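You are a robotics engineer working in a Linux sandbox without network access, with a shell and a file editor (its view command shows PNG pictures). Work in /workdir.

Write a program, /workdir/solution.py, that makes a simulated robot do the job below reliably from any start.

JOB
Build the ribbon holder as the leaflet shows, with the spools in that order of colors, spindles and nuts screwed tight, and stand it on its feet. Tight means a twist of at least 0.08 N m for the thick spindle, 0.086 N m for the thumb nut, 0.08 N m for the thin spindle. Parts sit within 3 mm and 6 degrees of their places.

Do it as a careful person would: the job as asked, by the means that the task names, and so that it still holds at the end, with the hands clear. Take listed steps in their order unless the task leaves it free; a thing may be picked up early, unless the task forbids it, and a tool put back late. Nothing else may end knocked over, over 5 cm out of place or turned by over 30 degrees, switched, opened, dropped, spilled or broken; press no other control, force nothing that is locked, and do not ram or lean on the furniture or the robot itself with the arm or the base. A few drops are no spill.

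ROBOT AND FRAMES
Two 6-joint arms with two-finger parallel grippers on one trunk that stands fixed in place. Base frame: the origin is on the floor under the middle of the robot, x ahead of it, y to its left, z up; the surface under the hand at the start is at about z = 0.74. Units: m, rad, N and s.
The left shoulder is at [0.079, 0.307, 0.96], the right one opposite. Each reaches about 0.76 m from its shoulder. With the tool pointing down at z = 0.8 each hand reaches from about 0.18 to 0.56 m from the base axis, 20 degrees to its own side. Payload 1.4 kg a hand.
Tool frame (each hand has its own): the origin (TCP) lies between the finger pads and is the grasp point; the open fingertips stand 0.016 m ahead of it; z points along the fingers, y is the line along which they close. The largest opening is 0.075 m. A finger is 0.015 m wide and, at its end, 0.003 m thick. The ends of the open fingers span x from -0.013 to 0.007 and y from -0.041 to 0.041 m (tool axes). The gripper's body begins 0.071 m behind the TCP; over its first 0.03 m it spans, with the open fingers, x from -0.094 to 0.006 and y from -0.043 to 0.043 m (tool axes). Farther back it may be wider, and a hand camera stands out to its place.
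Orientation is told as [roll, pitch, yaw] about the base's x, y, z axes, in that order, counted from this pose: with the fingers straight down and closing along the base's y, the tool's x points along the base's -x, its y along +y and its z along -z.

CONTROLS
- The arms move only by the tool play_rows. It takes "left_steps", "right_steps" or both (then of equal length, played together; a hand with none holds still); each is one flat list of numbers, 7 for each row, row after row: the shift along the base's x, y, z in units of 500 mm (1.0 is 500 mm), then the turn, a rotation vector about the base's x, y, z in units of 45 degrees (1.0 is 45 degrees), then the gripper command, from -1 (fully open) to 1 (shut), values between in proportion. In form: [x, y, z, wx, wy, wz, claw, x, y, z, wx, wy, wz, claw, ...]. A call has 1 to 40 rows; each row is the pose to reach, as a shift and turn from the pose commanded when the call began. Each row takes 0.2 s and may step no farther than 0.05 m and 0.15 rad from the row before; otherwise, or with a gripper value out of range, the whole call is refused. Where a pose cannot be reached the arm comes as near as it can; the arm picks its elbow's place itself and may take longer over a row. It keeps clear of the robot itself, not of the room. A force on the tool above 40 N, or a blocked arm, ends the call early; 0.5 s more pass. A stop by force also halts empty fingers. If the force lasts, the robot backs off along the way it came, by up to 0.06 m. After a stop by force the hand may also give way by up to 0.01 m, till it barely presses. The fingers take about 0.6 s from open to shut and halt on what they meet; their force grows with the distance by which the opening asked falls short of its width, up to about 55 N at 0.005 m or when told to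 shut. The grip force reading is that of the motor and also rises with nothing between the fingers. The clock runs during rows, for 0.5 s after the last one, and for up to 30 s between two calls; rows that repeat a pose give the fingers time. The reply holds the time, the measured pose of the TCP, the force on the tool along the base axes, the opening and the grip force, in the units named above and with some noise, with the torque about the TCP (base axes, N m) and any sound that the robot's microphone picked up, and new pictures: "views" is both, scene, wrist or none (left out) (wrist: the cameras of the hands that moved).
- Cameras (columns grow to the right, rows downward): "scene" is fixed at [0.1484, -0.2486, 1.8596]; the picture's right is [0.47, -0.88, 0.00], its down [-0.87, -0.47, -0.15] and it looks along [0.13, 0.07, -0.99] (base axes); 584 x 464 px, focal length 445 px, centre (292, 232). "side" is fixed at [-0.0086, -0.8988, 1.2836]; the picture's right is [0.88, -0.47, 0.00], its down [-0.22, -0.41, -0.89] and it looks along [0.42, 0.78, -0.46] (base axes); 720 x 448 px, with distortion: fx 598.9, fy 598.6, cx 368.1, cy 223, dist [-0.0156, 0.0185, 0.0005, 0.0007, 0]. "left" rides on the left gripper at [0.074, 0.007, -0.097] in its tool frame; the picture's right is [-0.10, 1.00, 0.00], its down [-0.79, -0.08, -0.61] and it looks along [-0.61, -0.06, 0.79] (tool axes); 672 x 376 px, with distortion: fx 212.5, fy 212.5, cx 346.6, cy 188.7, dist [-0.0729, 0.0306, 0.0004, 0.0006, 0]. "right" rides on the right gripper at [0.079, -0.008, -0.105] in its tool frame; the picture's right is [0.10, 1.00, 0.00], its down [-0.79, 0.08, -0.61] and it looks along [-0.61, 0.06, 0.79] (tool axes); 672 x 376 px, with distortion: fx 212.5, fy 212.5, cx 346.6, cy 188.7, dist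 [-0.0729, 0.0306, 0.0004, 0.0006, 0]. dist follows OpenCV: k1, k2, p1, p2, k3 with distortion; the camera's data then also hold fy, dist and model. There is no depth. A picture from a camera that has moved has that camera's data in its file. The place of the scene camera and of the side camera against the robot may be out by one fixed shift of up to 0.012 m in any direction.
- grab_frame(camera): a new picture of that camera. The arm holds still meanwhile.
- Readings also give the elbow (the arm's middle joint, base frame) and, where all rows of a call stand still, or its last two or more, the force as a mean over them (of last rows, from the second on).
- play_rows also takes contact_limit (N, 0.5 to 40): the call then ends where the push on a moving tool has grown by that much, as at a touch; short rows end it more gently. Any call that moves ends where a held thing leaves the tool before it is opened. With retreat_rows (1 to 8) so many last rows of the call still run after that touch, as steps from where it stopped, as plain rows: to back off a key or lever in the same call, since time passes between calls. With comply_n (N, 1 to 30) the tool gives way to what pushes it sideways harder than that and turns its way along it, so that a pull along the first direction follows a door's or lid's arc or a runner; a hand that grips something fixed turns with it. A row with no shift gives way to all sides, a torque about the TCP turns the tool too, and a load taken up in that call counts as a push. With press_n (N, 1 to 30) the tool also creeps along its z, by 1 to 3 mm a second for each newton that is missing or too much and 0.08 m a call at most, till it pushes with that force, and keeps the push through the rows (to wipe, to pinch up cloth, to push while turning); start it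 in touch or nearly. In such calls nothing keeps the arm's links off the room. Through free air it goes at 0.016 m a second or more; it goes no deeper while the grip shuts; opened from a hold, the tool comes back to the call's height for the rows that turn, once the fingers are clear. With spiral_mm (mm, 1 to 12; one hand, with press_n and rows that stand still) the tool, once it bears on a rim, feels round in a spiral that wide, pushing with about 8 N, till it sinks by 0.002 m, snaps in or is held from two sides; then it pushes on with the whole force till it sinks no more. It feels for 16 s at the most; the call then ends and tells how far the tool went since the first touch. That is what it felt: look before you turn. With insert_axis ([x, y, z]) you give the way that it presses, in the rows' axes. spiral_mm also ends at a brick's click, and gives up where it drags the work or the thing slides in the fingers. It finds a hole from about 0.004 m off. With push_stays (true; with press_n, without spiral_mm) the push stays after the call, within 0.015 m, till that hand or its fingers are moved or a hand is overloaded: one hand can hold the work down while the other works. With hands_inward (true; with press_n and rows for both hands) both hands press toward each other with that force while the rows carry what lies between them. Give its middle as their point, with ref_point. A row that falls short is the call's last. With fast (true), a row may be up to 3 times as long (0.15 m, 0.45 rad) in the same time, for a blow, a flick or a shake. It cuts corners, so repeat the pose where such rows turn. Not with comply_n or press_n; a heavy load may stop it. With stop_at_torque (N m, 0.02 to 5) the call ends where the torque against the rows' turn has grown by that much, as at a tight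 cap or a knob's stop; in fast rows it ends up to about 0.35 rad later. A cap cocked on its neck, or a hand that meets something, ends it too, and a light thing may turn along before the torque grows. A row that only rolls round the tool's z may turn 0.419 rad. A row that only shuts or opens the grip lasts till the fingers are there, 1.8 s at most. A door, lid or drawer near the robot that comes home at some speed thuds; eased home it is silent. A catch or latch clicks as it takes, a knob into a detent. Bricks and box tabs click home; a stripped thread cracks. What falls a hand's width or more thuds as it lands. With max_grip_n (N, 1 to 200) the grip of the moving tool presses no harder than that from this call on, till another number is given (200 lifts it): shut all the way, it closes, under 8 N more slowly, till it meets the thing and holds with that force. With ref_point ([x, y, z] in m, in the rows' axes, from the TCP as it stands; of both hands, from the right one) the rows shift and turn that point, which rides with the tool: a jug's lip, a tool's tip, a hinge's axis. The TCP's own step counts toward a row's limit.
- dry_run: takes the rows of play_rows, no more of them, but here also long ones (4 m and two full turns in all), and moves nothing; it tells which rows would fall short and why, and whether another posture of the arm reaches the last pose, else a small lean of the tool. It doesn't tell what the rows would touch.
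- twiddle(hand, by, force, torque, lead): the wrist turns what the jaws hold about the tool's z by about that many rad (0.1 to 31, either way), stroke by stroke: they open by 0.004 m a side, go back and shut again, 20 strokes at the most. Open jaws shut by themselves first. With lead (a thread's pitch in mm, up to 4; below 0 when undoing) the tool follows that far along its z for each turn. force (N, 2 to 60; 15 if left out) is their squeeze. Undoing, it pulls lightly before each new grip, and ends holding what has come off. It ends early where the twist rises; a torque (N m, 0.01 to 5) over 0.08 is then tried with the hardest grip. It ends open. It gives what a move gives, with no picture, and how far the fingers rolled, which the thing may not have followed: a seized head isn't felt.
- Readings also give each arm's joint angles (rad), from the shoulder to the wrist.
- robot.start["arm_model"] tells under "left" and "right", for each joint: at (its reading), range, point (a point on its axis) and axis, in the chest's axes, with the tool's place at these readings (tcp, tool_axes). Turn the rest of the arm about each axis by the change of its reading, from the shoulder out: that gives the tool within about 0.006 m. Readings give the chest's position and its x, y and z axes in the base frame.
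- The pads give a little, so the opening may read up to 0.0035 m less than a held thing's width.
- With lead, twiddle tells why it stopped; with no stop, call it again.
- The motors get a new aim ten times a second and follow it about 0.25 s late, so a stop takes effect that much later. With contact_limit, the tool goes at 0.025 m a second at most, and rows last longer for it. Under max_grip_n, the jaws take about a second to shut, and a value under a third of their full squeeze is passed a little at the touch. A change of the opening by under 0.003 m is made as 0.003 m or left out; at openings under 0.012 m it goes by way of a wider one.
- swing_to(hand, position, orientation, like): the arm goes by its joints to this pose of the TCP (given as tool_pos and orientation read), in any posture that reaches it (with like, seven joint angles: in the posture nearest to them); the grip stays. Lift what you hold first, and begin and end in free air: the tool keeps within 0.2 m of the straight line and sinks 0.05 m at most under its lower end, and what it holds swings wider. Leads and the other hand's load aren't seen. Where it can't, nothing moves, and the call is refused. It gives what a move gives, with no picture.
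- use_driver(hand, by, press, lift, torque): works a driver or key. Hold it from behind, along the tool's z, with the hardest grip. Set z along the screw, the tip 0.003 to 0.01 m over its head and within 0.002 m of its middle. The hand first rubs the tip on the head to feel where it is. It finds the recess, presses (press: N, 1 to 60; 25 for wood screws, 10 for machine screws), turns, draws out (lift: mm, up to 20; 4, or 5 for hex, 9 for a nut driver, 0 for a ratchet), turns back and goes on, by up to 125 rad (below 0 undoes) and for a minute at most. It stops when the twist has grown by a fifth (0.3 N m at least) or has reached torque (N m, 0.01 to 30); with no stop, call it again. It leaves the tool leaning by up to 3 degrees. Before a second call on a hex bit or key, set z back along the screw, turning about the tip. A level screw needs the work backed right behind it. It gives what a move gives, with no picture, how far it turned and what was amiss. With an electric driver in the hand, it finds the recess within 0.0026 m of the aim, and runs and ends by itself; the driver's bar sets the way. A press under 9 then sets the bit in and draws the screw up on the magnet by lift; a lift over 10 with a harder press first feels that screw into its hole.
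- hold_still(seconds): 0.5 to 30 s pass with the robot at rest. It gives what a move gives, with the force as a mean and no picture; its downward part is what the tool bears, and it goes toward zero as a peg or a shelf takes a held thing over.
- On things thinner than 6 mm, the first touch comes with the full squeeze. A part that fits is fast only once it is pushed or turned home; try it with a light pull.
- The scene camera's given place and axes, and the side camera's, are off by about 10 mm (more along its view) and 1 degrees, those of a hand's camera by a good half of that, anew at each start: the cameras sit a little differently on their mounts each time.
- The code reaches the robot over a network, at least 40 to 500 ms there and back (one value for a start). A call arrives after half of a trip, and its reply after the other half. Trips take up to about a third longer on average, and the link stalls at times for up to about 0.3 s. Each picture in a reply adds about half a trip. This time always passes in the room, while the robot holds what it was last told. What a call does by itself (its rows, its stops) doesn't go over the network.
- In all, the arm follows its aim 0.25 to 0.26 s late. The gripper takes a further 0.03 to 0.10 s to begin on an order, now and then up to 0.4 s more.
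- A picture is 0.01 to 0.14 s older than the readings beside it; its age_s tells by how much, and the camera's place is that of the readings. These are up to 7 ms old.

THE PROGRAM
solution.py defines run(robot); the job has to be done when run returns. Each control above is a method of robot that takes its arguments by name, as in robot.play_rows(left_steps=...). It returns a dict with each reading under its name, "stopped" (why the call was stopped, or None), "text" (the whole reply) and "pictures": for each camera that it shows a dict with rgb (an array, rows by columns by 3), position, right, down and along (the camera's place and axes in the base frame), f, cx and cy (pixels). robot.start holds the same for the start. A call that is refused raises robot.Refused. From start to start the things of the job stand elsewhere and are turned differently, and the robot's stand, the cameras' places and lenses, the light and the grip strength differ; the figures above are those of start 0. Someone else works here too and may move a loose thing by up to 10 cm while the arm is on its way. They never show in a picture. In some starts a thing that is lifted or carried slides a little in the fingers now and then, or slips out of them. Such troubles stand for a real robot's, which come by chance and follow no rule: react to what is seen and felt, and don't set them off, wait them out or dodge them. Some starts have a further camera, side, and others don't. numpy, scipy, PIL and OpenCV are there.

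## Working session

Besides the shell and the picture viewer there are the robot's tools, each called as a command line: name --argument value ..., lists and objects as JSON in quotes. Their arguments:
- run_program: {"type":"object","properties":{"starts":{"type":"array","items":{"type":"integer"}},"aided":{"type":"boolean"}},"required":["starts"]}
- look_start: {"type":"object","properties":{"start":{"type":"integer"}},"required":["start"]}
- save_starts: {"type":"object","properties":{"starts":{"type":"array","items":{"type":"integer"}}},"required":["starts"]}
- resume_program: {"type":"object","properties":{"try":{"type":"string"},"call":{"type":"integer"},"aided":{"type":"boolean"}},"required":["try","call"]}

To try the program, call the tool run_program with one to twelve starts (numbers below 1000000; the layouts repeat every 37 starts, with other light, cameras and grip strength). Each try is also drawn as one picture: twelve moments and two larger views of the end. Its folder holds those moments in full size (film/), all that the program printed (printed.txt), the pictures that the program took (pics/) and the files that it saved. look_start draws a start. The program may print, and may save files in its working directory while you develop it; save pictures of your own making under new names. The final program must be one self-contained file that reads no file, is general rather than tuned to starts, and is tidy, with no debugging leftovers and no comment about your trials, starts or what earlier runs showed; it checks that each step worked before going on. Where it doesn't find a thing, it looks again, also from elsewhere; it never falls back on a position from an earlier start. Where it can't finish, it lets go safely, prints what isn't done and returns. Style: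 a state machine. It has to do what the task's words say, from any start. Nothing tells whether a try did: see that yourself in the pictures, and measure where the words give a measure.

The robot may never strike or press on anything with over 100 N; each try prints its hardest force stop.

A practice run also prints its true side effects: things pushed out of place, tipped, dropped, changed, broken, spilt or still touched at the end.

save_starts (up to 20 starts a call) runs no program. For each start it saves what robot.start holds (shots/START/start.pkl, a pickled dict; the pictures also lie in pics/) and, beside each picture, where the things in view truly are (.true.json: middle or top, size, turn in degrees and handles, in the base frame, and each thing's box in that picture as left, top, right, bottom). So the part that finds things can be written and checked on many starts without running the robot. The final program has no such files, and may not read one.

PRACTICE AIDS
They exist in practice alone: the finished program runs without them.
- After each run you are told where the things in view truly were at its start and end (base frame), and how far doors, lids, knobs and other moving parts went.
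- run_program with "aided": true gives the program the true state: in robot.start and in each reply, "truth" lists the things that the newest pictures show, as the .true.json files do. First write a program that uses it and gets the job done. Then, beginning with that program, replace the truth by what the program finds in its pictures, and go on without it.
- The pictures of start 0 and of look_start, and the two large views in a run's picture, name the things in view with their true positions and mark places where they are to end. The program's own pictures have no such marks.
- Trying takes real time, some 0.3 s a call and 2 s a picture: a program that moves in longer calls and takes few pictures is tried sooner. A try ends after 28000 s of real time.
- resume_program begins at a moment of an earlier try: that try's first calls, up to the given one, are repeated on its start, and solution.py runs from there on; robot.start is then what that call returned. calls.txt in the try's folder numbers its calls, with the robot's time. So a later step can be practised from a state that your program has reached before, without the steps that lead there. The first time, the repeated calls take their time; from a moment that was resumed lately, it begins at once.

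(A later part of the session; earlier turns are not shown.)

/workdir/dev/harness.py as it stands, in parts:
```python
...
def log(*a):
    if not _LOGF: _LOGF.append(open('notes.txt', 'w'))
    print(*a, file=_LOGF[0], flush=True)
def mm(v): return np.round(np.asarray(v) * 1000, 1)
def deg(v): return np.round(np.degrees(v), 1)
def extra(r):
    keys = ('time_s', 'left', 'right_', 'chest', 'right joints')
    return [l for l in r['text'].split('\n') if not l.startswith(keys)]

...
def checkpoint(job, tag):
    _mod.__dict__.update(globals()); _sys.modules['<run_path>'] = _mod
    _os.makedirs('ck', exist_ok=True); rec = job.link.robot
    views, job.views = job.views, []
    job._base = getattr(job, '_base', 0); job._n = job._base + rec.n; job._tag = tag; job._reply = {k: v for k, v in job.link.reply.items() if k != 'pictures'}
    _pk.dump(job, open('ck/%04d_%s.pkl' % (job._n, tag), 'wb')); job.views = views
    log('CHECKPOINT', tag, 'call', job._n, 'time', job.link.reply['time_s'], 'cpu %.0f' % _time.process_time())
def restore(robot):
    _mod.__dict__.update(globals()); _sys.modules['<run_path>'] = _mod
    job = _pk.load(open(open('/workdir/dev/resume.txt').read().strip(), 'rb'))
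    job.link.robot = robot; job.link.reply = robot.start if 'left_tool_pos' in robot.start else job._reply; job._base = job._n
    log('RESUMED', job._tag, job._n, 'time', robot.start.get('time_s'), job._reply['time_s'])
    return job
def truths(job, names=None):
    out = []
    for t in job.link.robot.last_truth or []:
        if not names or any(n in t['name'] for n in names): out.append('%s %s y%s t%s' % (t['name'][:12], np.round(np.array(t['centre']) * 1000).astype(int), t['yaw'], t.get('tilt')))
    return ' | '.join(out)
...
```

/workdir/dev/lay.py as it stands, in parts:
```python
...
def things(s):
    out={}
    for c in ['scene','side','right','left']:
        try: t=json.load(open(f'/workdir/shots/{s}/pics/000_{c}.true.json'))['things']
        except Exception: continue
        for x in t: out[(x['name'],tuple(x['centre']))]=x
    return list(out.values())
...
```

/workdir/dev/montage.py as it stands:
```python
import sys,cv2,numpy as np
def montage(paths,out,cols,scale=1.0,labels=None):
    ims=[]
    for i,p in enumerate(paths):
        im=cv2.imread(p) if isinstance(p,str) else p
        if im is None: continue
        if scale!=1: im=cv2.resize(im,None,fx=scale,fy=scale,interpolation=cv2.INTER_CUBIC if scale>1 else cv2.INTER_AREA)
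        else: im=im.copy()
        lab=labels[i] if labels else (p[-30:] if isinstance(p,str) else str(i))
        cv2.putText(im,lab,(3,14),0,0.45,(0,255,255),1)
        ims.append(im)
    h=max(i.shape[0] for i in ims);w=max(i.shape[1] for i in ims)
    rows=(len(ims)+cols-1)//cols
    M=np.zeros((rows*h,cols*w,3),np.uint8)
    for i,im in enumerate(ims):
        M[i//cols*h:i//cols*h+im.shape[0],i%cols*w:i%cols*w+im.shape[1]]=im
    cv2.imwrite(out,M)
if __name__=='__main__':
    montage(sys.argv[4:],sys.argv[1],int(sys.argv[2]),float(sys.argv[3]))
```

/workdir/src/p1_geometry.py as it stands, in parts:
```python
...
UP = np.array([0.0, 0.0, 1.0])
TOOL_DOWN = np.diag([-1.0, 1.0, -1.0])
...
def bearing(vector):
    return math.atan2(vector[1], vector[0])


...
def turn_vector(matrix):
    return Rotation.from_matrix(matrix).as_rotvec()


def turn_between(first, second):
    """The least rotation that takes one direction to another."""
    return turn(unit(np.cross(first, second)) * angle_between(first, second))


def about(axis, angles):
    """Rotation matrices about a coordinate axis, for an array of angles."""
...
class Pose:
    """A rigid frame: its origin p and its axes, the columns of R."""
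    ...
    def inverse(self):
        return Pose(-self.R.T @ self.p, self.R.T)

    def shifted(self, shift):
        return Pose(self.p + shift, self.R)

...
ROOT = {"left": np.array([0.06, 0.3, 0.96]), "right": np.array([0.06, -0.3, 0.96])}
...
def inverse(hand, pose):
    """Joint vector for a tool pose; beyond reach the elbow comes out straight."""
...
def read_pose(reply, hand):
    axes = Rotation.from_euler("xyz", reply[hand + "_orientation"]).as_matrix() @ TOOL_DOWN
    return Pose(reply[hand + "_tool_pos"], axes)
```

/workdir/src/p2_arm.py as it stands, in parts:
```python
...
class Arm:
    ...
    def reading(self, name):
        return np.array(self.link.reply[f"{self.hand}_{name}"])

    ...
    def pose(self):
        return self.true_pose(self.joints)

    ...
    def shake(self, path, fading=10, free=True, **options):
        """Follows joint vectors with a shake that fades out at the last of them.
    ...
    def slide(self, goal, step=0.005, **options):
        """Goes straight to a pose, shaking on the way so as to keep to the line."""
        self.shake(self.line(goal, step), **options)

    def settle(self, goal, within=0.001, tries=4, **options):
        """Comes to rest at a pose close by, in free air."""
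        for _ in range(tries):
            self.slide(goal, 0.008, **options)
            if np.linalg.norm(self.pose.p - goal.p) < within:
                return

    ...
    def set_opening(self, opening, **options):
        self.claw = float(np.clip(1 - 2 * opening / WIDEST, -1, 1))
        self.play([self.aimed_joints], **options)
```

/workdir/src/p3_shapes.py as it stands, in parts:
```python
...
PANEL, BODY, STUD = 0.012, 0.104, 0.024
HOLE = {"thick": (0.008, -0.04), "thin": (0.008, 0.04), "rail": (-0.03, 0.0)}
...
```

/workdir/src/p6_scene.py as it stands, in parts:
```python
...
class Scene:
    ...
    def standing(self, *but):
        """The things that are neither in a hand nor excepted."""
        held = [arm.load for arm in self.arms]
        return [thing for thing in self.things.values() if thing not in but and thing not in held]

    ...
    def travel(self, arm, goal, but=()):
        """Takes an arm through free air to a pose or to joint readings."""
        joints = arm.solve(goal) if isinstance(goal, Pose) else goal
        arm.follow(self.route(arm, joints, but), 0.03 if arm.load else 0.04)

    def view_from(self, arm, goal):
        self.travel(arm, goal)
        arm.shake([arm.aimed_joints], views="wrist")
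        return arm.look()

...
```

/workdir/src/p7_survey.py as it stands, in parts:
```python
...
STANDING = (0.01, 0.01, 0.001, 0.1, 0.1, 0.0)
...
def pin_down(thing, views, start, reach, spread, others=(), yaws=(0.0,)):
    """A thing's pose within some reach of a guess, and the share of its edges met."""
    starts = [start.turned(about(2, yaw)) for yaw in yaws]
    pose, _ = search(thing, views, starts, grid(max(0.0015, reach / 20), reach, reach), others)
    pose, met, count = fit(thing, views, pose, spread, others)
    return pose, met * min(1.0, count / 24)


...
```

```bash
cd /workdir; cat src/p5_calibration.py src/p6_scene.py src/p7_survey.py src/p9_job.py
```

```text
# ---------------------------------------------------------------------------
# Calibration of the arms and their cameras
# ---------------------------------------------------------------------------

FINGERTIPS = np.array([(0.005, -0.0385, 0.015), (0.005, 0.0385, 0.015)])
# Expected size of an arm's unknowns: joint offsets, sag, play, camera shift and turn.
DOUBTS = np.array([[0.04] * 6, [0, 0.003, 0.003, 0.006, 0.006, 0], [0, 0, 0, 0.006, 0.006, 0],
                   [0.01] * 3 + [0.012] * 3])


def fingertip_rays(views):
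    """Directions of the open fingertips, which stay sharp in the mean of many pictures."""
    view, zoom, half = views[0], 4, 30
    mean = np.mean([np.log(v.rgb.mean(2, dtype=np.float32) + 10) for v in views], 0)
    tips = []
    for column, row in view.project(view.tool(FINGERTIPS)).round().astype(int):
        window = cv2.resize(mean[row - half:row + half, column - half:column + half], None,
                            fx=zoom, fy=zoom, interpolation=cv2.INTER_CUBIC)
        dark = window < (np.percentile(window, 3) + np.median(window)) / 2
        _, labels, stats, _ = cv2.connectedComponentsWithStats(dark.astype(np.uint8))
        finger = labels == 1 + stats[1:, cv2.CC_STAT_AREA].argmax()
        top = finger.any(1).argmax()
        middle = np.nonzero(finger[top:top + zoom])[1].mean()
        tips.append((np.array([middle, top - 0.5]) + 0.5) / zoom - 0.5 + (column - half, row - half))
    return view.rays(tips)


def gather_sightings(views):
    """Each landmark's likeliest pose, and the sightings that agree with it."""
    poses, sightings = {}, []
    for name in sorted({name for view in views for name in view.marks}):
        seen = [(view, view.camera @ view.marks[name]) for view in views if name in view.marks]
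        places = np.array([pose.p for _, pose in seen])
        ranges = np.array([np.linalg.norm(view.marks[name].p) for view, _ in seen])
        agree = np.linalg.norm(places[:, None] - places, axis=2) < 0.02 + 0.08 * ranges
        members = np.nonzero(agree[(agree @ ranges ** -2).argmax()])[0]
        poses[name] = seen[members[ranges[members].argmin()]][1]
        sightings += [(seen[i][0], name) for i in members]
    return poses, sightings


def calibrate(arms, views):
    """Adjusts arms, cameras and landmarks until all sightings agree.

    The landmarks are the spools and points of the threaded panel. Returns
    their poses and the median miss in pixels.
    """
    poses, sightings = gather_sightings(views)
    if not poses:
        raise Trouble("no spool is to be seen")
    names = list(poses)
    heights = np.array([BOARD + (SPOOLS[name][1][4] if name in SPOOLS else PANEL) for name in names])
    free = DOUBTS > 0
    size = int(free.sum())
    data = []
    for arm in arms:
        mine = [(view, name) for view, name in sightings if view.arm is arm]
        data.append((np.reshape([view.joints for view, _ in mine], (-1, 6)),
                     np.array([names.index(name) for _, name in mine], int),
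                     np.reshape([view.marks[name].p for view, name in mine], (-1, 3)),
                     fingertip_rays([view for view in views if view.arm is arm])))

    def unpack(x, index):
        values = np.zeros(DOUBTS.shape)
        values[free] = x[index * size:(index + 1) * size] * DOUBTS[free]
        return values[:3], nudged(arms[index].given_mount, values[3], np.eye(3))

    def misses(x):
        places = x[2 * size:].reshape(-1, 3) / 100
        rows = []
        for index, (joints, which, seen, tips) in enumerate(data):
            errors, mount = unpack(x, index)
            points, axes = chain(arms[index].hand, joints + joint_errors(errors, joints))
            local = mount.inverse()(np.einsum("nji,nj->ni", axes, places[which] - points[-1]))
            ranges = np.linalg.norm(local, axis=1) / np.linalg.norm(seen, axis=1)
            rows.append(np.column_stack([400 * (unit(local) - unit(seen)), 20 * (ranges - 1)]))
            rows.append(np.pad(800 * (unit(mount.inverse()(FINGERTIPS)) - tips), ((0, 0), (0, 1))))
        rows.append(np.pad((places[:, 2] - heights)[:, None] / 0.0005, ((0, 0), (0, 3))))
        return np.vstack(rows)

    x = np.concatenate([np.zeros(2 * size)] + [100 * poses[name].p for name in names])
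    prior = np.diag((np.arange(len(x)) < 2 * size) + 1e-4)
    for scale in (30, 15, 8, 4, 2, 2, 2, 2):
        miss = misses(x)
        slopes = np.array([(misses(x + 1e-4 * e) - miss).ravel() for e in np.eye(len(x))]) / 1e-4
        trust = np.repeat(1 / (1 + (miss ** 2).sum(1) / scale ** 2), 4)
        x = x - np.linalg.solve((slopes * trust) @ slopes.T + prior,
                                (slopes * trust) @ miss.ravel() + (prior > 1) @ x)
    for index, arm in enumerate(arms):
        arm.errors, arm.mount = unpack(x, index)
    for view in views:
        view.place()
    poses = gather_sightings(views)[0]
    for name, place in zip(names, x[2 * size:].reshape(-1, 3) / 100):
        poses[name].p = place
    return poses, float(np.median(np.linalg.norm(misses(x)[:, :3], axis=1))) / 2

# ---------------------------------------------------------------------------
# The scene, and ways through it
# ---------------------------------------------------------------------------

BOARD_HALF = np.array([0.19, 0.44])
RACK_X, RACK_Y = -0.125, {"thick": -0.26, "thin": -0.31, "rail": -0.36}
ROOM = Thing("room", [box((-1, -2, 0), (2, 2, TABLE)), box((-0.3, -0.42, 0), (0.125, 0.42, 0.92)),
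                      box((-0.1, -0.06, 0), (0.08, 0.06, 2))], pose=Pose())


def make_board(pose):
    """The board with its two racks and, behind it, the space of the leaflet."""
    outline = [BOARD_HALF * signs for signs in ((-1, -1), (1, -1), (1, 1), (-1, 1))]
    board = Thing("board", [Plate(outline, TABLE - BOARD, 0)], pose=pose)
    board.plain_solids = [
        box((-0.142, -0.385, 0), (-0.108, -0.235, 0.014)),
        box((-0.012, -0.355, 0), (0.022, -0.245, 0.017)),
        Solid([(x, y, z) for y in (-0.5, 0.5)
               for x, z in ((0.205, -0.01), (0.36, 0.25), (0.36, 0.8), (0.6, 0.8), (0.6, -0.01))])]
    return board


def arm_points(arm, joints, opening):
    """Centres and radii of spheres that cover a hand, its load and its forearm."""
    joints = joints + joint_errors(arm.errors, joints)
    (_, elbow, wrist, hub, tcp), axes = chain(arm.hand, joints)
    tool = Pose(tcp, axes)
    skin = [finger.skin(0.008) + (0, side * opening / 2, 0) for side, finger in FINGERS.items()]
    skin.append(PALM.skin(0.014))
    if arm.load:
        skin += [arm.held(solid.skin(0.01)) for solid in arm.load.all_solids]
    camera = arm.mount((0, 0, -0.008))
    groups = [(tool(np.vstack(skin)), 0.0), (tool([camera]), 0.024),
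              (tool(np.linspace(camera, (-0.01, 0, -0.12), 4)), 0.015),
              (np.linspace(tool((-0.044, 0, -0.12)), hub, 2), 0.045),
              (np.array([hub, wrist, hub + 0.04 * unit(wrist - elbow)]), 0.05),
              (np.linspace(wrist, elbow, 5), 0.045)]
    return (np.vstack([points for points, _ in groups]),
            np.concatenate([np.full(len(points), radius) for points, radius in groups]))


class Scene:
    """What is known of the things on the table."""

    def __init__(self, arms):
        self.arms, self.things, self.board = arms, {}, None

    def standing(self, *but):
        """The things that are neither in a hand nor excepted."""
        held = [arm.load for arm in self.arms]
        return [thing for thing in self.things.values() if thing not in but and thing not in held]

    def clearance(self, arm, joints, opening=None, but=()):
        """The least gap between an arm and anything else, counted up to 0.05 m."""
        points, radii = arm_points(arm, joints, arm.opening if opening is None else opening)
        gap = 0.05
        low, high = points.min(0) - 0.1, points.max(0) + 0.1
        for thing in [ROOM, *([self.board] if self.board else []), *self.standing(*but)]:
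            local = None
            for solid in thing.all_solids:
                middle = thing.pose(solid.middle)
                if np.linalg.norm(middle - middle.clip(low, high)) < solid.reach:
                    local = thing.pose.inverse()(points) if local is None else local
                    gap = min(gap, (solid.distance(local) - radii).min())
        for other in self.arms:
            if other is not arm and np.linalg.norm(other.pose.p - points[0]) < 0.5:
                theirs, sizes = arm_points(other, other.joints, other.opening)
                mine, theirs = (np.vstack([np.column_stack(both)[:-16:6], np.column_stack(both)[-16:]])
                                for both in ((points, radii), (theirs, sizes)))
                gaps = cdist(mine[:, :3], theirs[:, :3]) - mine[:, 3:] - theirs[:, 3]
                gap = min(gap, gaps.min() - 0.005)
        return float(gap)

    def route(self, arm, goal, but=()):
        """Stations of a clear way from where an arm is to some joint readings."""
        start = arm.aimed_joints
        margins = [min(0.025, self.clearance(arm, end, but=but) - 0.003) for end in (start, goal)]
        ends = [forward(arm.hand, end).p for end in (start, goal)]

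        def clear(first, second):
            for joints in arm.rows_to(first, second, 0.02):
                place = forward(arm.hand, joints).p
                need = min([0.025] + [margin + 0.15 * max(0, np.linalg.norm(place - end) - 0.03)
                                      for margin, end in zip(margins, ends)])
                if self.clearance(arm, joints, but=but) < need:
                    return False
            return True

        def escapes(joints):
            pose = forward(arm.hand, joints)
            raised = [inverse(arm.hand, pose.shifted(rise * UP)).clip(LOWEST_JOINTS, HIGHEST_JOINTS)
                      for rise in (0.04, 0.09, 0.15)]
            drawn_in = [np.array([joints[0], *(q + part * (RESTING - q))[1:4], *joints[4:]])
                        for q, part in ((raised[0], 0.4), (raised[1], 1.0))]
            return [joints, *raised, *drawn_in, drawn_in[1] * (1, 1, 1, 1, 0, 0)]

        nodes = escapes(start) + escapes(goal)[::-1]
        queue, done = [(0.0, [0])], set()
        while queue:
            length, path = heapq.heappop(queue)
            if path[-1] in done or (len(path) > 1 and not clear(nodes[path[-2]], nodes[path[-1]])):
                continue
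            if path[-1] == len(nodes) - 1:
                return [nodes[index] for index in path[1:]]
            done.add(path[-1])
            for index, node in enumerate(nodes):
                step = np.linalg.norm((node - nodes[path[-1]]) * (1, 1, 1, 0.6, 0.6, 0.3))
                heapq.heappush(queue, (length + step + 0.05, path + [index]))
        raise Trouble(f"there is no clear way for the {arm.hand} arm")

    def travel(self, arm, goal, but=()):
        """Takes an arm through free air to a pose or to joint readings."""
        joints = arm.solve(goal) if isinstance(goal, Pose) else goal
        arm.follow(self.route(arm, joints, but), 0.03 if arm.load else 0.04)

    def view_from(self, arm, goal):
        self.travel(arm, goal)
        arm.shake([arm.aimed_joints], views="wrist")
        return arm.look()

    def park(self, arm):
        self.travel(arm, RESTING + (0.5 * np.sign(ROOT[arm.hand][1]), 0, 0, 0, 0, 0))

# ---------------------------------------------------------------------------
# Finding things
# ---------------------------------------------------------------------------

# Postures of the right arm, high over the table, from which to look first.
LOOKOUTS = np.array([
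    (-0.75, 0.1, 1.8, 1.4, 0.1, -0.7), (-0.35, 0.45, 1.35, 1.45, 0.0, -1.2),
    (-0.1, -0.25, 2.0, 1.4, 0.0, 0.0), (0.15, 0.55, 1.2, 1.45, 0.15, 1.4),
    (0.45, 0.0, 1.85, 1.4, -0.15, 0.2), (0.6, 0.5, 1.15, 1.45, 0.0, -0.9),
    (0.95, 0.3, 1.5, 1.4, 0.0, 0.2)])
MIRROR = {"right": np.ones(6), "left": np.array([-1, 1, 1, 1, -1, -1])}
# How far a pose may be off: lying on the board, standing in a rack.
LYING = (0.01, 0.01, 0.001, 0.005, 0.005, 0.1)
STANDING = (0.01, 0.01, 0.001, 0.1, 0.1, 0.0)
PANEL_MARKS = {"panel 1": (-0.035, -0.07, 0), "panel 2": (-0.035, 0.07, 0), "panel 3": (0.035, 0, 0)}
# The plain panel in its rack, in the board's frame.
RACKED = Pose((0.011, -0.3, 0.045), [(0, 0, 1), (0, -1, 0), (1, 0, 0)])


def nearest_views(views, thing, pose, count):
    """The views that show most of a thing, from closest by."""
    def worth(view):
        return len(view.outline(thing, pose)[0]) / np.linalg.norm(view.camera.p - pose.p)
    return sorted(views, key=worth)[-count:]


def pin_down(thing, views, start, reach, spread, others=(), yaws=(0.0,)):
    """A thing's pose within some reach of a guess, and the share of its edges met."""
    starts = [start.turned(about(2, yaw)) for yaw in yaws]
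    pose, _ = search(thing, views, starts, grid(max(0.0015, reach / 20), reach, reach), others)
    pose, met, count = fit(thing, views, pose, spread, others)
    return pose, met * min(1.0, count / 24)


def find_flat_panel(panel, views):
    warmth = warmth_map(views, [BOARD + PANEL]).clip(0, 0.6)
    best = (0.0, None)
    for guess, _ in itertools.islice(footprints(
            warmth, panel.solids, -PANEL / 2, np.radians(np.arange(0, 360, 6))), 3):
        guess = guess.shifted((BOARD + PANEL) * UP)
        near = nearest_views(views, panel, guess, 3)
        for half_turn in (0, math.pi):
            pose, met = pin_down(panel, near, guess.turned(about(2, half_turn)), 0.012, LYING)
            best = max(best, (met, pose), key=lambda pair: pair[0])
    return best[1] if best[0] > 0.4 else None


def find_board(views):
    """The board's pose, from the wood that stands in its racks and from its edges."""
    warmth = warmth_map(views, BOARD + np.array([0.04, 0.06, 0.08])).clip(0, 0.4)
    stock = [solid for name, y in RACK_Y.items() for solid in rod_solids(name, (RACK_X, y))]
    stock.append(Solid(RACKED(make_panel("plain panel").solids[0].corners)))
    board = Thing("board", make_board(None).solids)
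    best = (0.0, None)
    for guess, _ in itertools.islice(footprints(
            warmth, stock, 0.06, np.radians(np.arange(-15, 16, 3))), 3):
        starts = [guess.shifted(BOARD * UP).turned(about(2, yaw), guess((-0.06, -0.3, 0)))
                  for yaw in np.radians(np.arange(-4, 4.1, 1))]
        pose, _ = search(board, views, starts, grid(0.004, 0.016, 0.024))
        pose, met, _ = fit(board, views, pose, LYING, reaches=(5, 3, 2, 1.5))
        best = max(best, (met, pose), key=lambda pair: pair[0])
        if met > 0.4:
            break
    return best[1] if best[0] > 0.2 else None


def find_nuts(views, scene):
    """Poses of what looks like a thumb nut and is nothing else that is known."""
    known = [thing for thing in scene.standing() if thing.name != "nut"]
    warmth = warmth_map(views, [BOARD + 0.011], known).clip(0.5, 1.3)
    found = []
    for pose, contrast in footprints(warmth, [Cylinder(0.012, -1e-3, 1e-3)], 0, [0.0], 0.009):
        pose = pose.shifted((BOARD + NUT_HEIGHT) * UP)
        on_table = (np.abs(scene.board.pose.inverse()(pose.p)[:2]) < BOARD_HALF + (0.04, 0.1)).all()
        apart = all(solid.distance(thing.pose.inverse()(pose.p - 0.008 * UP)) > 0.008
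                    for thing in known for solid in thing.solids)
        if contrast > 0.2 and on_table and apart:
            found.append(pose)
    return found


def mark_spools(view):
    view.marks.update({name: view.camera.inverse() @ pose
                       for name, pose in spot_spools(view).items()})


def mark_panel(view, panel, others):
    """Notes where a picture has the threaded panel, if it shows it well."""
    if np.linalg.norm(view.camera.p - panel.pose.p) > 0.45:
        return
    pose, _ = search(panel, [view], [panel.pose], grid(0.002, 0.02, 0.02), others)
    pose, met, count = fit(panel, [view], pose, (0.01,) * 3 + (0.03,) * 3, others)
    if met > 0.7 and count > 110:
        view.marks.update({name: view.camera.inverse() @ pose @ Pose(point)
                           for name, point in PANEL_MARKS.items()})


def varied_postures(scene, arm, landmarks, count):
    """Postures, as unlike each other as may be, that show landmarks from near by."""
    random = np.random.default_rng(count)
    low, high = (-0.9, 0.1, 0.7, -0.5, -0.4, -1.8), (1.1, 1.2, 1.9, 0.25, 0.4, 1.8)
    choices = []
    for joints in random.uniform(low, high, (1500, 6)) * MIRROR[arm.hand]:
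        joints[3] += math.pi - joints[1] - joints[2]
        tool = arm.true_pose(joints)
        if joint_room(joints) < 0.02 or not 0.82 < tool.p[2] < 0.96:
            continue
        x, y, z = (tool @ arm.mount).inverse()(landmarks).T
        shown = (np.abs(x) < 1.2 * z) & (-0.7 * z < y) & (y < 0.4 * np.abs(x) - 0.2 * z)
        worth = np.sqrt(np.sum(shown / np.maximum(np.sqrt(x * x + y * y + z * z), 0.22) ** 2))
        if shown.sum() >= 3 and scene.clearance(arm, joints) > 0.04:
            choices.append((joints, worth))
    chosen = []
    while choices and len(chosen) < count:
        chosen.append(max(choices, key=lambda choice: choice[1] * min(
            [2.0] + [np.linalg.norm((choice[0] - joints) * (1.5, 2, 2, 2, 2, 0.6))
                     for joints in chosen]))[0])
    return sorted(chosen, key=lambda joints: joints[5])

# ---------------------------------------------------------------------------
# The job
# ---------------------------------------------------------------------------


class Job:
    """The state machine. Each state does a step, checks it and names the next."""

    def __init__(self, robot):
        self.link = Link(robot)
        self.left, self.right = self.arms = [Arm(self.link, hand) for hand in ("left", "right")]
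        self.scene = Scene(self.arms)
        self.things = self.scene.things
        self.views = []

    def take_views(self, arm, postures):
        for joints in postures:
            self.views.append(self.scene.view_from(arm, joints))
            mark_spools(self.views[-1])
        self.scene.park(arm)

    def take_stock(self):
        """Calibrates the arms and lists the things that the pictures so far show."""
        poses, _ = calibrate(self.arms, self.views)
        panel = make_panel("threaded panel")
        panel.pose = find_flat_panel(panel, self.views)
        if panel.pose is None:
            raise Trouble("the threaded panel is not to be seen")
        for view in self.views:
            mark_panel(view, panel, self.scene.standing(self.things.get(panel.name)))
        poses, miss = calibrate(self.arms, self.views)
        near = nearest_views(self.views, panel, panel.pose, 4)
        panel.pose, _ = pin_down(panel, near, panel.pose, 0.02, LYING)
        board = find_board(self.views)
        if board is None:
            raise Trouble("the board and its racks are not to be seen")
        self.scene.board = make_board(board)
        things = [panel, make_panel("plain panel", board @ RACKED)]
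        things += [make_rod(name, board @ Pose((RACK_X, y, 0.012))) for name, y in RACK_Y.items()]
        things += [make_spool(name, SPOOLS[name][1], poses[name]) for name in SPOOLS if name in poses]
        self.things.clear()
        self.things.update({thing.name: thing for thing in things})
        for index, pose in enumerate(find_nuts(self.views, self.scene)[:2], 1):
            self.things[f"nut {index}"] = make_nut(pose)
        return np.array([pose.p for pose in poses.values()]), miss

    def survey(self):
        for arm in self.arms:
            self.scene.park(arm)
            arm.shake([arm.aimed_joints])
        for arm in self.arms:
            self.take_views(arm, LOOKOUTS * MIRROR[arm.hand])
        landmarks, _ = self.take_stock()
        for arm in self.arms:
            self.take_views(arm, varied_postures(self.scene, arm, landmarks, 9))
        _, self.miss = self.take_stock()
        return "bring_panel"
```

```bash
cd /workdir; cat dev/harness.py dev/mk.sh dev/off.py dev/x3.py; cat dev/ba.py | head -120
```

```text
# ---- dev harness ----
import pickle as _pk, time as _time, os as _os, sys as _sys, traceback as _tb
np.set_printoptions(suppress=True, linewidth=200, precision=4)
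class Recorder:
    def __init__(s, robot):
        s._r = robot; s.start = robot.start; s.Refused = robot.Refused; s.n = 0
        s._f = open('log.pkl', 'wb'); s._dump('start', {}, robot.start); s.last_truth = robot.start.get('truth')
    def _dump(s, name, k, r):
        _pk.dump((name, k, r), s._f); s._f.flush()
    def __getattr__(s, name):
        if name.startswith('_'): raise AttributeError(name)
        def f(**k):
            s.n += 1
            try: r = getattr(s._r, name)(**k)
            except s.Refused as e:
                s._dump(name, k, {'refused': str(e)}); raise
            s._dump(name, k, r); s.last_truth = r.get('truth') or s.last_truth
            return r
        return f
_LOGF = []
def log(*a):
    if not _LOGF: _LOGF.append(open('notes.txt', 'w'))
    print(*a, file=_LOGF[0], flush=True)
def mm(v): return np.round(np.asarray(v) * 1000, 1)
def deg(v): return np.round(np.degrees(v), 1)
def extra(r):
    keys = ('time_s', 'left', 'right_', 'chest', 'right joints')
    return [l for l in r['text'].split('\n') if not l.startswith(keys)]

import types as _types, glob as _glob
_mod = _types.ModuleType('<run_path>'); _mod.__dict__.update(globals()); _sys.modules.setdefault('<run_path>', _mod)
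Link.__getstate__ = lambda s: {}
def _key(r): return '%07.1f_%.3f_%.3f' % (r['time_s'], r['right_tool_pos'][0], r['left_tool_pos'][1])
def checkpoint(job, tag):
    _mod.__dict__.update(globals()); _sys.modules['<run_path>'] = _mod
    _os.makedirs('ck', exist_ok=True); rec = job.link.robot
    views, job.views = job.views, []
    job._base = getattr(job, '_base', 0); job._n = job._base + rec.n; job._tag = tag; job._reply = {k: v for k, v in job.link.reply.items() if k != 'pictures'}
    _pk.dump(job, open('ck/%04d_%s.pkl' % (job._n, tag), 'wb')); job.views = views
    log('CHECKPOINT', tag, 'call', job._n, 'time', job.link.reply['time_s'], 'cpu %.0f' % _time.process_time())
def restore(robot):
    _mod.__dict__.update(globals()); _sys.modules['<run_path>'] = _mod
    job = _pk.load(open(open('/workdir/dev/resume.txt').read().strip(), 'rb'))
    job.link.robot = robot; job.link.reply = robot.start if 'left_tool_pos' in robot.start else job._reply; job._base = job._n
    log('RESUMED', job._tag, job._n, 'time', robot.start.get('time_s'), job._reply['time_s'])
    return job
def truths(job, names=None):
    out = []
    for t in job.link.robot.last_truth or []:
        if not names or any(n in t['name'] for n in names): out.append('%s %s y%s t%s' % (t['name'][:12], np.round(np.array(t['centre']) * 1000).astype(int), t['yaw'], t.get('tilt')))
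    return ' | '.join(out)
def run(robot):
    try: experiment(Recorder(robot))
    except Exception as e:
        log(_tb.format_exc()); print('EXC', repr(e)[:200])
#!/bin/bash
# usage: mk.sh experiment.py
cd /workdir; cat src/p*.py dev/harness.py dev/$1 > solution.py; python3 -m py_compile solution.py && echo built
import os; os.environ['OPENBLAS_NUM_THREADS']='1'
import glob,pickle,time,sys
for f in sorted(glob.glob('/workdir/src/p*.py')): exec(compile(open(f).read(),f,'exec'))
from montage import montage
np.set_printoptions(suppress=True, linewidth=200, precision=4)
def mm(v): return np.round(np.asarray(v) * 1000, 1)
def deg(v): return np.round(np.degrees(v), 1)
def readlog(path):
    f=open(path,'rb');L=[]
    while True:
        try: x=pickle.load(f)
        except EOFError: break
        if isinstance(x,list): return [e[:3] for e in x]
        L.append(x)
    return L
class Fake:
    def __init__(s,start): s.start=start
def views_of(L):
    link=Link(Fake(L[0][2]));arms={h:Arm(link,h) for h in('left','right')};V=[]
    for i,(n,k,r) in enumerate(L):
        if 'left_tool_pos' in r: link.reply=r
        for h in arms:
            if h in (r.get('pictures') or {}):
                v=View(arms[h],r['pictures'][h]);v.i=i;v.truth=r.get('truth');V.append(v)
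    return arms,V
def draw(view,items,zoom=2,others=(),crop=None):
    im=cv2.resize((255*(view.rgb[...,::-1]/255.)**0.75).astype(np.uint8),None,fx=zoom,fy=zoom,interpolation=cv2.INTER_CUBIC);U=[]
    for th,pose in items:
        pts,n,s=view.outline(th,pose,others)
        for u in view.project(pts):
            U.append(u);cv2.circle(im,tuple(np.round(((u+0.5)*zoom-0.5)*16).astype(int)),12,(0,255,0),-1,cv2.LINE_AA,4)
    if crop and U:
        c=((np.min(U,0)+np.max(U,0))/2*zoom).astype(int);im=np.pad(im,((crop,crop),(crop,crop),(0,0)))[c[1]+crop//2:c[1]+crop//2+crop,c[0]+crop//2:c[0]+crop//2+crop]
    return im

import types
_mod=types.ModuleType('<run_path>');_mod.__dict__.update(globals());sys.modules['<run_path>']=_mod
def ckpt(path):
    j=pickle.load(open(path,'rb'));j.link.reply=j._reply;return j
def experiment(robot):
    job=Job(robot);job.survey();checkpoint(job,'surveyed')
    log('miss',job.miss,[len(v.marks) for v in job.views])
    for a in job.arms: log(a.hand,deg(a.errors[0]),deg(a.errors[1][1:5]*10),deg(a.errors[2][3:5]),mm(a.mount.p))
    for n,t in job.things.items(): log(n,mm(t.pose.p),deg(angle_between(t.pose.axis,UP)))
from off import *
import lay
names=['red','yellow','green','pink','orange','teal','blue','purple']
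def load(path,key):
    cache=pickle.load(open('/tmp/sp.pkl','rb'))
    L=readlog(path);arms,V=views_of(L)
    for i,v in enumerate(V):
        if (key,i) not in cache: cache[key,i]={n:((v.camera.inverse()@p).p,(v.camera.inverse()@p).R) for n,p in spot_spools(v).items()}
        v.marks={n:Pose(*p) for n,p in cache[key,i].items()}
    pickle.dump(cache,open('/tmp/sp.pkl','wb'))
    prev={}
    for v in V:
        h=v.arm.hand;v.dir=np.sign(v.joints-prev.get(h,v.joints));prev[h]=v.joints
        r=L[v.i][2];v.wrench=np.r_[r[h+'_wrist_force'],r[h+'_moment']]
    return arms,V[2:]
def study(arms,V,C,variants,show=()):
    P,med=calibrate(list(arms.values()),V);_,S=gather_sightings(V);S=[(v,n) for v,n in S if np.linalg.norm(v.marks[n].p)<0.36]
    C=C+[[0,0,SPOOLS[n][1][4]/2] for n in names]
    D={}
    for h,a in arms.items():
        m=[(v,n) for v,n in S if v.arm is a];Q=np.array([v.joints for v,n in m])
        pts,ax=chain(h,Q);J=np.stack([np.concatenate([(chain(h,Q+1e-5*e)[0][-1]-pts[-1])/1e-5,Rotation.from_matrix(chain(h,Q+1e-5*e)[1]@ax.transpose(0,2,1)).as_rotvec()/1e-5],1) for e in np.eye(6)],1)
        tau=np.einsum('nij,nj->ni',J,np.array([v.wrench for v,n in m]))
        D[h]=(Q,np.array([v.dir for v,n in m]),np.array([names.index(n) for v,n in m]),np.array([v.marks[n].p for v,n in m]),fingertip_rays([v for v in V if v.arm is a]),tau)
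    SIG=dict(off=[.04]*6,mount=[.01]*3+[.012]*3,sag=[0,.003,.003,.006,.006,0],play=[0,0,0,.006,.006,0],dir=[.005]*6,tau=[.003]*6,scale=[.02]*6,base=[.01]*3+[.02]*3,link=[.004]*6,intr=[.01,.01,.01,.01,.01,0],com=[.1,.1,0,0,0,0],ecc=[.02]*6,ecc2=[.02]*6,h2=[.01]*6,h2b=[.01]*6)
    for use,fix in variants:
        use=use.split();k=len(use)
        def f(x):
            X=C+x[12*k:].reshape(8,3)*(0.0004 if fix else 0.02);out=[];pars={}
            for ih,(h,a) in enumerate(arms.items()):
                p={n:np.zeros(6) for n in SIG};p.update({n:x[6*k*ih+6*i:6*k*ih+6*i+6]*SIG[n] for i,n in enumerate(use)});pars[h]=p
                Q,Dr,W,M,tips,tau=D[h];G=gravity_load(Q+p['off']);G[:,3:5]+=p['com'][:2];dq=Q-[0,.6,1.3,1,0,0]
                q=Q+p['off']+p['sag']*G+p['play']*np.tanh(G/0.1)+p['dir']*Dr+p['tau']*tau+p['scale']*dq+p['ecc']*np.sin(dq)+p['ecc2']*(np.cos(dq)-1)+p['h2']*np.sin(2*dq)+p['h2b']*(np.cos(2*dq)-1)
                pts,ax=chain(h,q);T=pts[-1]+sum(unit(pts[i+1]-pts[i])*p['link'][i] for i in range(3))+ax@p['link'][3:]
                Xb=(X[W]-ROOT[h]-p['base'][:3])@turn(p['base'][3:])+ROOT[h]
                mount=nudged(a.given_mount,p['mount'],np.eye(3));l=mount.inverse()(np.einsum('nji,nj->ni',ax,Xb-T))
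                r2=(l[:,0]**2+l[:,1]**2)/l[:,2]**2;I=p['intr'];l=l*np.c_[1+I[0]+I[2]*r2,1+I[1]+I[2]*r2,np.ones(len(l))]+np.outer(l[:,2],[I[3],I[4],0])
                out.append(np.c_[400*(unit(l)-unit(M)),20*(np.linalg.norm(l,axis=1)/np.linalg.norm(M,axis=1)-1)])
                out.append(np.pad(800*(unit(mount.inverse()(FINGERTIPS))-tips),((0,0),(0,1))))
            out.append(np.pad((X[:,2]-C[:,2])[:,None]/0.0005,((0,0),(0,3))))
            f.pars=pars;f.X=X;return np.vstack(out)
        x=np.zeros(12*k+24)
        for sc in (30,10,4,2,2,2):
            r=f(x);J=np.array([(f(x+1e-4*e)-r).ravel() for e in np.eye(len(x))])/1e-4;w=np.repeat(1/(1+(r**2).sum(1)/sc**2),4)
            x=x-np.linalg.solve((J*w)@J.T+np.eye(len(x)),(J*w)@r.ravel()+x)
        r=f(x);E=f.X-C
        print('  %-52s fix %d cost %6.1f med %.2f px'%(' '.join(use),fix,(4*np.log1p((r**2).sum(1)/4)).sum()+x@x,np.median(np.linalg.norm(r[:,:3],axis=1))*212/400),mm(E.mean(0)),mm(E.std(0)))
    for h in arms:
        for n in show: print('      ',h[0],n,mm(f.pars[h][n]))
    return f,r,D
def truthC(s): return np.array([t['centre'] for t in lay.things(s) if 'spool' in t['name']])
def truth_frame(P,s):
    C=truthC(s)+[[0,0,SPOOLS[n][1][4]/2] for n in names];i=[k for k,n in enumerate(names) if n in P];A=C[i,:2];B=np.array([P[names[k]].p[:2] for k in i])
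    a,b=A-A.mean(0),B-B.mean(0);th=np.arctan2((a[:,0]*b[:,1]-a[:,1]*b[:,0]).sum(),(a*b).sum());R=about(2,th)
    return Pose(np.r_[B.mean(0),0]-R@np.r_[A.mean(0),0],R)
```

View /workdir/start0/pics/000_side.png

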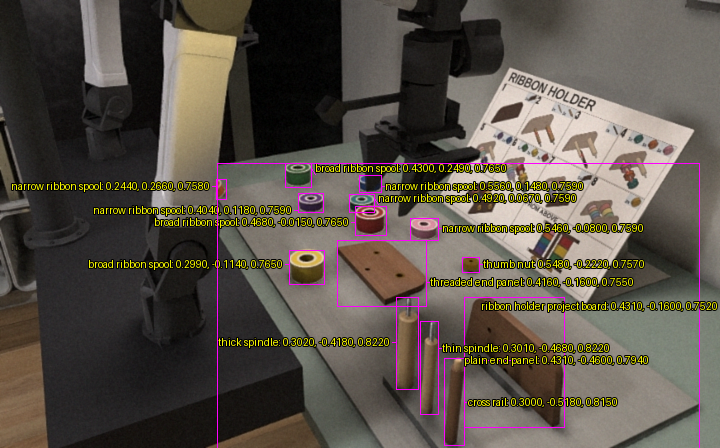

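View /workdir/start0/pics/000_scene.png

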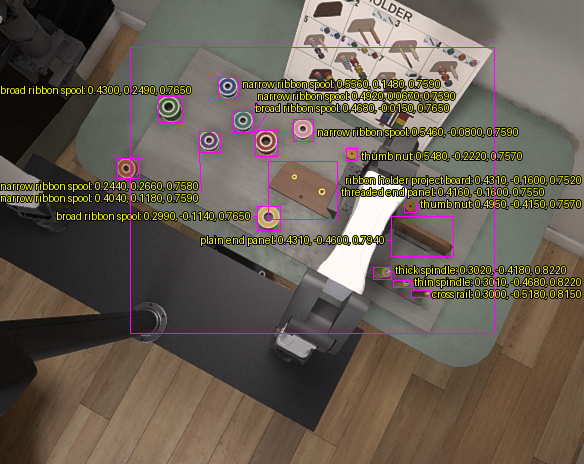

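```bash
cd /workdir; cat runs/011_start0/notes.txt; ls runs/011_start0 runs/011_start0/* | head -40; tail -5 runs/011_start0/calls.txt; cat dev/lay.py; python3 -c "
import sys; sys.path.insert(0,'dev')
import lay
for t in lay.things(0): print(t)
"
```

```text
CHECKPOINT surveyed call 72 time 227.3 cpu 41
miss 0.3873814871598336 [3, 3, 5, 2, 5, 4, 4, 2, 0, 4, 1, 5, 3, 7, 5, 2, 10, 5, 6, 5, 8, 5, 4, 8, 10, 5, 5, 5, 8, 6, 7, 4]
left [-0.4 -0.7  0.6  0.8 -0.   0.3] [ 0.8 -0.7  1.1  0.4] [0.3 0.3] [  86.5    9.8 -117. ]
right [-0.7 -1.1  0.5  1.4 -1.7 -3.3] [0.9 0.6 0.1 0.8] [0.2 0.3] [  82.8   -4.8 -100.6]
threaded panel [ 405.7 -161.1  761.6] 0.8
plain panel [ 427.3 -462.9  792.2] 91.2
thick [ 291.5 -420.   762.1] 1.2
thin [ 290.5 -470.   762.1] 1.2
rail [ 289.4 -520.   762. ] 1.2
pink [536.5 -81.6 768. ] 1.2
orange [233.2 265.4 769.5] 18.8
teal [484.1  64.6 768.5] 1.1
blue [547.8 145.2 767.7] 0.8
purple [396.3 116.  769.3] 1.5
red [459.5 -16.7 781.6] 2.4
yellow [ 289.1 -115.   783.6] 0.8
green [423.8 247.2 781.8] 1.1
nut 1 [ 537. -222.  765.] 0.0
nut 2 [ 483. -414.  765.] 0.0
runs/011_start0/calls.txt
runs/011_start0/film.png
runs/011_start0/log.pkl
runs/011_start0/notes.txt
runs/011_start0/printed.txt
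runs/011_start0/solution.py

runs/011_start0:
calls.txt
ck
film
film.png
log.pkl
notes.txt
pics
printed.txt
solution.py

runs/011_start0/ck:
0072_surveyed.pkl

runs/011_start0/film:
00_0s.png
01_20s.png
02_32s.png
03_50s.png
04_68s.png
05_80s.png
06_99s.png
07_119s.png
08_146s.png
09_179s.png
10_202s.png
11_227s.png

runs/011_start0/pics:
000_left.json
000_left.png
000_right.json
000_right.png
68 213.7 s play_rows
69 216.8 s play_rows
70 219.0 s play_rows
71 222.1 s play_rows
72 227.3 s play_rows
import json,glob,pickle,numpy as np
def things(s):
    out={}
    for c in ['scene','side','right','left']:
        try: t=json.load(open(f'/workdir/shots/{s}/pics/000_{c}.true.json'))['things']
        except Exception: continue
        for x in t: out[(x['name'],tuple(x['centre']))]=x
    return list(out.values())
STARTS=sorted(int(p.split('/')[-1]) for p in glob.glob('/workdir/shots/*'))
if __name__=='__main__':
  for s in STARTS:
    T=things(s); st=pickle.load(open(f'/workdir/shots/{s}/start.pkl','rb'))
    g=lambda n:[t for t in T if t['name']==n]
    def f(n):
        a=g(n); return (a[0]['centre'],a[0]['yaw']) if a else None
    print(s,len(T),'side' in st['pictures'],f('ribbon holder project board'),f('threaded end panel'),f('plain end panel'),f('thick spindle'), st['chest position'])
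{'name': 'threaded end panel', 'centre': [0.416, -0.16, 0.755], 'size': [0.176, 0.09, 0.012], 'yaw': -91.0, 'tilt': 0, 'foot_top_z': [0.749, 0.761], 'box': [7, 163, 134, 206]}
{'name': 'broad ribbon spool', 'centre': [0.468, -0.015, 0.765], 'size': [0.056, 0.056, 0.033], 'yaw': -87.0, 'tilt': 0, 'foot_top_z': [0.749, 0.782], 'box': [144, 189, 182, 219]}
{'name': 'broad ribbon spool', 'centre': [0.299, -0.114, 0.765], 'size': [0.056, 0.056, 0.033], 'yaw': -2.0, 'tilt': 0, 'foot_top_z': [0.749, 0.782], 'box': [-16, 108, 77, 152]}
{'name': 'broad ribbon spool', 'centre': [0.43, 0.249, 0.765], 'size': [0.056, 0.056, 0.033], 'yaw': 138.0, 'tilt': 0, 'foot_top_z': [0.749, 0.782], 'box': [257, 164, 289, 197]}
{'name': 'narrow ribbon spool', 'centre': [0.546, -0.08, 0.759], 'size': [0.05, 0.05, 0.02], 'yaw': 7.0, 'tilt': 0, 'foot_top_z': [0.749, 0.769], 'box': [146, 217, 174, 238]}
{'name': 'narrow ribbon spool', 'centre': [0.244, 0.266, 0.758], 'size': [0.05, 0.05, 0.02], 'yaw': 164.0, 'tilt': 22, 'foot_top_z': [0.738, 0.779], 'box': [230, 51, 271, 92]}
{'name': 'narrow ribbon spool', 'centre': [0.492, 0.067, 0.759], 'size': [0.05, 0.05, 0.02], 'yaw': 159.0, 'tilt': 0, 'foot_top_z': [0.749, 0.769], 'box': [190, 197, 218, 219]}
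{'name': 'narrow ribbon spool', 'centre': [0.556, 0.148, 0.759], 'size': [0.05, 0.05, 0.02], 'yaw': 87.0, 'tilt': 0, 'foot_top_z': [0.749, 0.769], 'box': [236, 215, 251, 229]}
{'name': 'narrow ribbon spool', 'centre': [0.404, 0.118, 0.759], 'size': [0.05, 0.05, 0.02], 'yaw': -105.0, 'tilt': 0, 'foot_top_z': [0.749, 0.769], 'box': [190, 159, 222, 187]}
{'name': 'cross rail', 'centre': [0.3, -0.518, 0.815], 'size': [0.014, 0.014, 0.125], 'yaw': -91.0, 'tilt': 0, 'foot_top_z': [0.752, 0.877]}
{'name': 'plain end panel', 'centre': [0.431, -0.46, 0.794], 'size': [0.176, 0.09, 0.012], 'yaw': -91.0, 'tilt': 90, 'foot_top_z': [0.749, 0.839], 'box': [-346, 196, -15, 257]}
{'name': 'thick spindle', 'centre': [0.302, -0.418, 0.822], 'size': [0.022, 0.022, 0.138], 'yaw': -91.0, 'tilt': 0, 'foot_top_z': [0.752, 0.891], 'box': [-347, 120, -260, 148]}
{'name': 'thumb nut', 'centre': [0.548, -0.222, 0.757], 'size': [0.028, 0.028, 0.016], 'yaw': 29.0, 'tilt': 0, 'foot_top_z': [0.749, 0.765], 'box': [98, 226, 117, 237]}
{'name': 'thin spindle', 'centre': [0.301, -0.468, 0.822], 'size': [0.014, 0.014, 0.138], 'yaw': -91.0, 'tilt': 0, 'foot_top_z': [0.752, 0.891]}
{'name': 'thumb nut', 'centre': [0.495, -0.415, 0.757], 'size': [0.028, 0.028, 0.016], 'yaw': 100.0, 'tilt': 0, 'foot_top_z': [0.749, 0.765], 'box': [-27, 218, 8, 231]}
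{'name': 'ribbon holder project board', 'centre': [0.431, -0.16, 0.752], 'size': [0.88, 0.38, 0.025], 'yaw': -91.0, 'tilt': 0, 'foot_top_z': [0.74, 0.765], 'box': [-378, 11, 311, 286]}
```

```bash
cd /workdir; ls runs/007_start7/pics | head -40; cat dev/montage.py; ls pics; ls /tmp/*.png | head -50
```

```text
000_left.json
000_left.png
000_right.json
000_right.png
000_scene.json
000_scene.png
000_side.json
000_side.png
006_right.json
006_right.png
012_right.json
012_right.png
017_right.json
017_right.png
022_right.json
022_right.png
027_right.json
027_right.png
033_right.json
033_right.png
036_right.json
036_right.png
039_right.json
039_right.png
import sys,cv2,numpy as np
def montage(paths,out,cols,scale=1.0,labels=None):
    ims=[]
    for i,p in enumerate(paths):
        im=cv2.imread(p) if isinstance(p,str) else p
        if im is None: continue
        if scale!=1: im=cv2.resize(im,None,fx=scale,fy=scale,interpolation=cv2.INTER_CUBIC if scale>1 else cv2.INTER_AREA)
        else: im=im.copy()
        lab=labels[i] if labels else (p[-30:] if isinstance(p,str) else str(i))
        cv2.putText(im,lab,(3,14),0,0.45,(0,255,255),1)
        ims.append(im)
    h=max(i.shape[0] for i in ims);w=max(i.shape[1] for i in ims)
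    rows=(len(ims)+cols-1)//cols
    M=np.zeros((rows*h,cols*w,3),np.uint8)
    for i,im in enumerate(ims):
        M[i//cols*h:i//cols*h+im.shape[0],i%cols*w:i%cols*w+im.shape[1]]=im
    cv2.imwrite(out,M)
if __name__=='__main__':
    montage(sys.argv[4:],sys.argv[1],int(sys.argv[2]),float(sys.argv[3]))
/tmp/a.png
/tmp/b.png
/tmp/m.png
/tmp/m2.png
```

View /workdir/start0/pics/000_right.png

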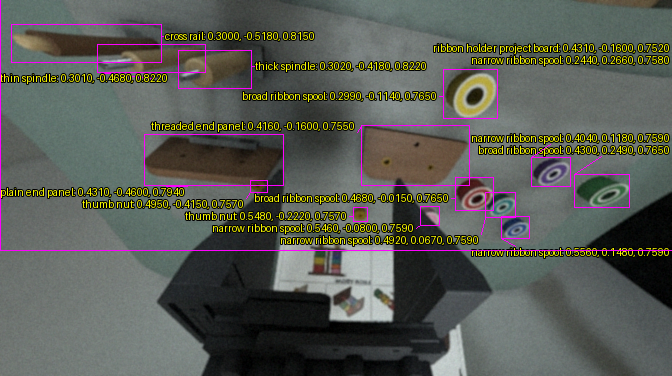

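```bash
cd /workdir; cat > dev/x4.py <<'E'
def down(yaw): return about(2,yaw)@TOOL_DOWN
def state(job,arm,tag):
    r=job.link.reply
    log(tag,'n',job._base+job.link.robot.n,'t',r['time_s'],'p',mm(arm.pose.p),'tilt',deg(turn_vector(turn_between(-UP,arm.pose.axis)))[:2],'aim-p',mm(arm.aim.p-read_pose(r,arm.hand).p),'open',mm(arm.opening),'F',arm.reading('wrist_force'),'grip',arm.reading('grasp_force'),extra(r))
def experiment(robot):
    job=restore(robot); sc=job.scene; arm=job.right; T=job.things
    rod=T['thick']; panel=T['threaded panel']
    yaw=bearing(rod.pose.p-ROOT['right'])
    arm.set_opening(0.042)
    views=[]
    for dy,dyaw in((0.0,0.9),(0,0)):
        goal=Pose(rod.pose((0,0,BODY-0.015)), down(yaw+dyaw))
        views.append(sc.view_from(arm, goal.shifted(0.07*UP)))
        state(job,arm,'above')
    p,met=pin_down(rod,views,rod.pose,0.01,STANDING,sc.standing(rod));log('rod',mm(p.p),mm(p.axis),met,mm(rod.pose.p));rod.pose=p
    goal=Pose(rod.pose((0,0,BODY-0.015)), down(yaw))
    arm.slide(goal,views='wrist');state(job,arm,'at');log(truths(job,['thick']))
    arm.set_opening(0,max_grip_n=20);state(job,arm,'shut')
    arm.shake([arm.aimed_joints],free=False,views='wrist');state(job,arm,'shaken');log(truths(job,['thick']))
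    arm.load,arm.held=rod,arm.pose.inverse()@rod.pose
    arm.slide(goal.shifted(0.04*UP),views='wrist');state(job,arm,'lifted');log(truths(job,['thick']))
    hole=panel.pose((*HOLE['thick'],0))
    yaw=bearing(hole-ROOT['right'])
    goal=Pose(hole+(BODY-0.015+0.01+0.008)*UP,down(yaw))
    sc.travel(arm,goal.shifted(0.02*UP));arm.settle(goal,views='wrist');state(job,arm,'over');log(truths(job,['thick','threaded']))
    checkpoint(job,'over')
E
echo /workdir/runs/011_start0/ck/0072_surveyed.pkl > dev/resume.txt; dev/mk.sh x4.py
```

```text
built
```

resume_program --try "011_start0" --call 72 --aided true

```text
start 0: the program ran to its end; ended at 272 s after 14 calls; force stops 0; side effects: ribbon thick is still touched; picture: runs/012_start0/film.png
truly, at the start (base frame, m): threaded end panel middle [0.416, -0.16, 0.755], turned -91.0 degrees; broad ribbon spool middle [0.468, -0.015, 0.765], turned -87.0 degrees; broad ribbon spool middle [0.299, -0.114, 0.765], turned -2.0 degrees; broad ribbon spool middle [0.43, 0.249, 0.765], turned 138.0 degrees; narrow ribbon spool middle [0.546, -0.08, 0.759], turned 7.0 degrees; narrow ribbon spool middle [0.244, 0.266, 0.758], turned 164.0 degrees; narrow ribbon spool middle [0.492, 0.067, 0.759], turned 159.0 degrees; narrow ribbon spool middle [0.556, 0.148, 0.759], turned 87.0 degrees; narrow ribbon spool middle [0.404, 0.118, 0.759], turned -105.0 degrees; cross rail middle [0.3, -0.518, 0.815], turned -91.0 degrees; plain end panel middle [0.431, -0.46, 0.794], turned -91.0 degrees; thick spindle middle [0.302, -0.418, 0.822], turned -91.0 degrees; thumb nut middle [0.548, -0.222, 0.757], turned 29.0 degrees; thin spindle middle [0.301, -0.468, 0.822], turned -91.0 degrees; thumb nut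 middle [0.495, -0.415, 0.757], turned 100.0 degrees; ribbon holder project board middle [0.431, -0.16, 0.752], turned -91.0 degrees
truly, at the end (base frame, m): threaded end panel middle [0.416, -0.16, 0.755], turned -91.0 degrees; broad ribbon spool middle [0.468, -0.015, 0.765], turned -87.0 degrees; broad ribbon spool middle [0.299, -0.114, 0.765], turned -2.0 degrees; broad ribbon spool middle [0.43, 0.249, 0.765], turned 138.0 degrees; narrow ribbon spool middle [0.546, -0.08, 0.759], turned 7.0 degrees; narrow ribbon spool middle [0.244, 0.266, 0.758], turned 164.0 degrees; narrow ribbon spool middle [0.492, 0.067, 0.759], turned 159.0 degrees; narrow ribbon spool middle [0.556, 0.148, 0.759], turned 87.0 degrees; narrow ribbon spool middle [0.404, 0.118, 0.759], turned -105.0 degrees; cross rail middle [0.3, -0.518, 0.815], turned -91.0 degrees; plain end panel middle [0.431, -0.46, 0.794], turned -91.0 degrees; thick spindle middle [0.422, -0.2, 0.841], turned -48.0 degrees; thumb nut middle [0.548, -0.222, 0.757], turned 29.0 degrees; thin spindle middle [0.301, -0.468, 0.822], turned -91.0 degrees; thumb nut middle [0.495, -0.415, 0.757], turned 100.0 degrees; ribbon holder project board middle [0.431, -0.16, 0.752], turned -91.0 degrees
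```

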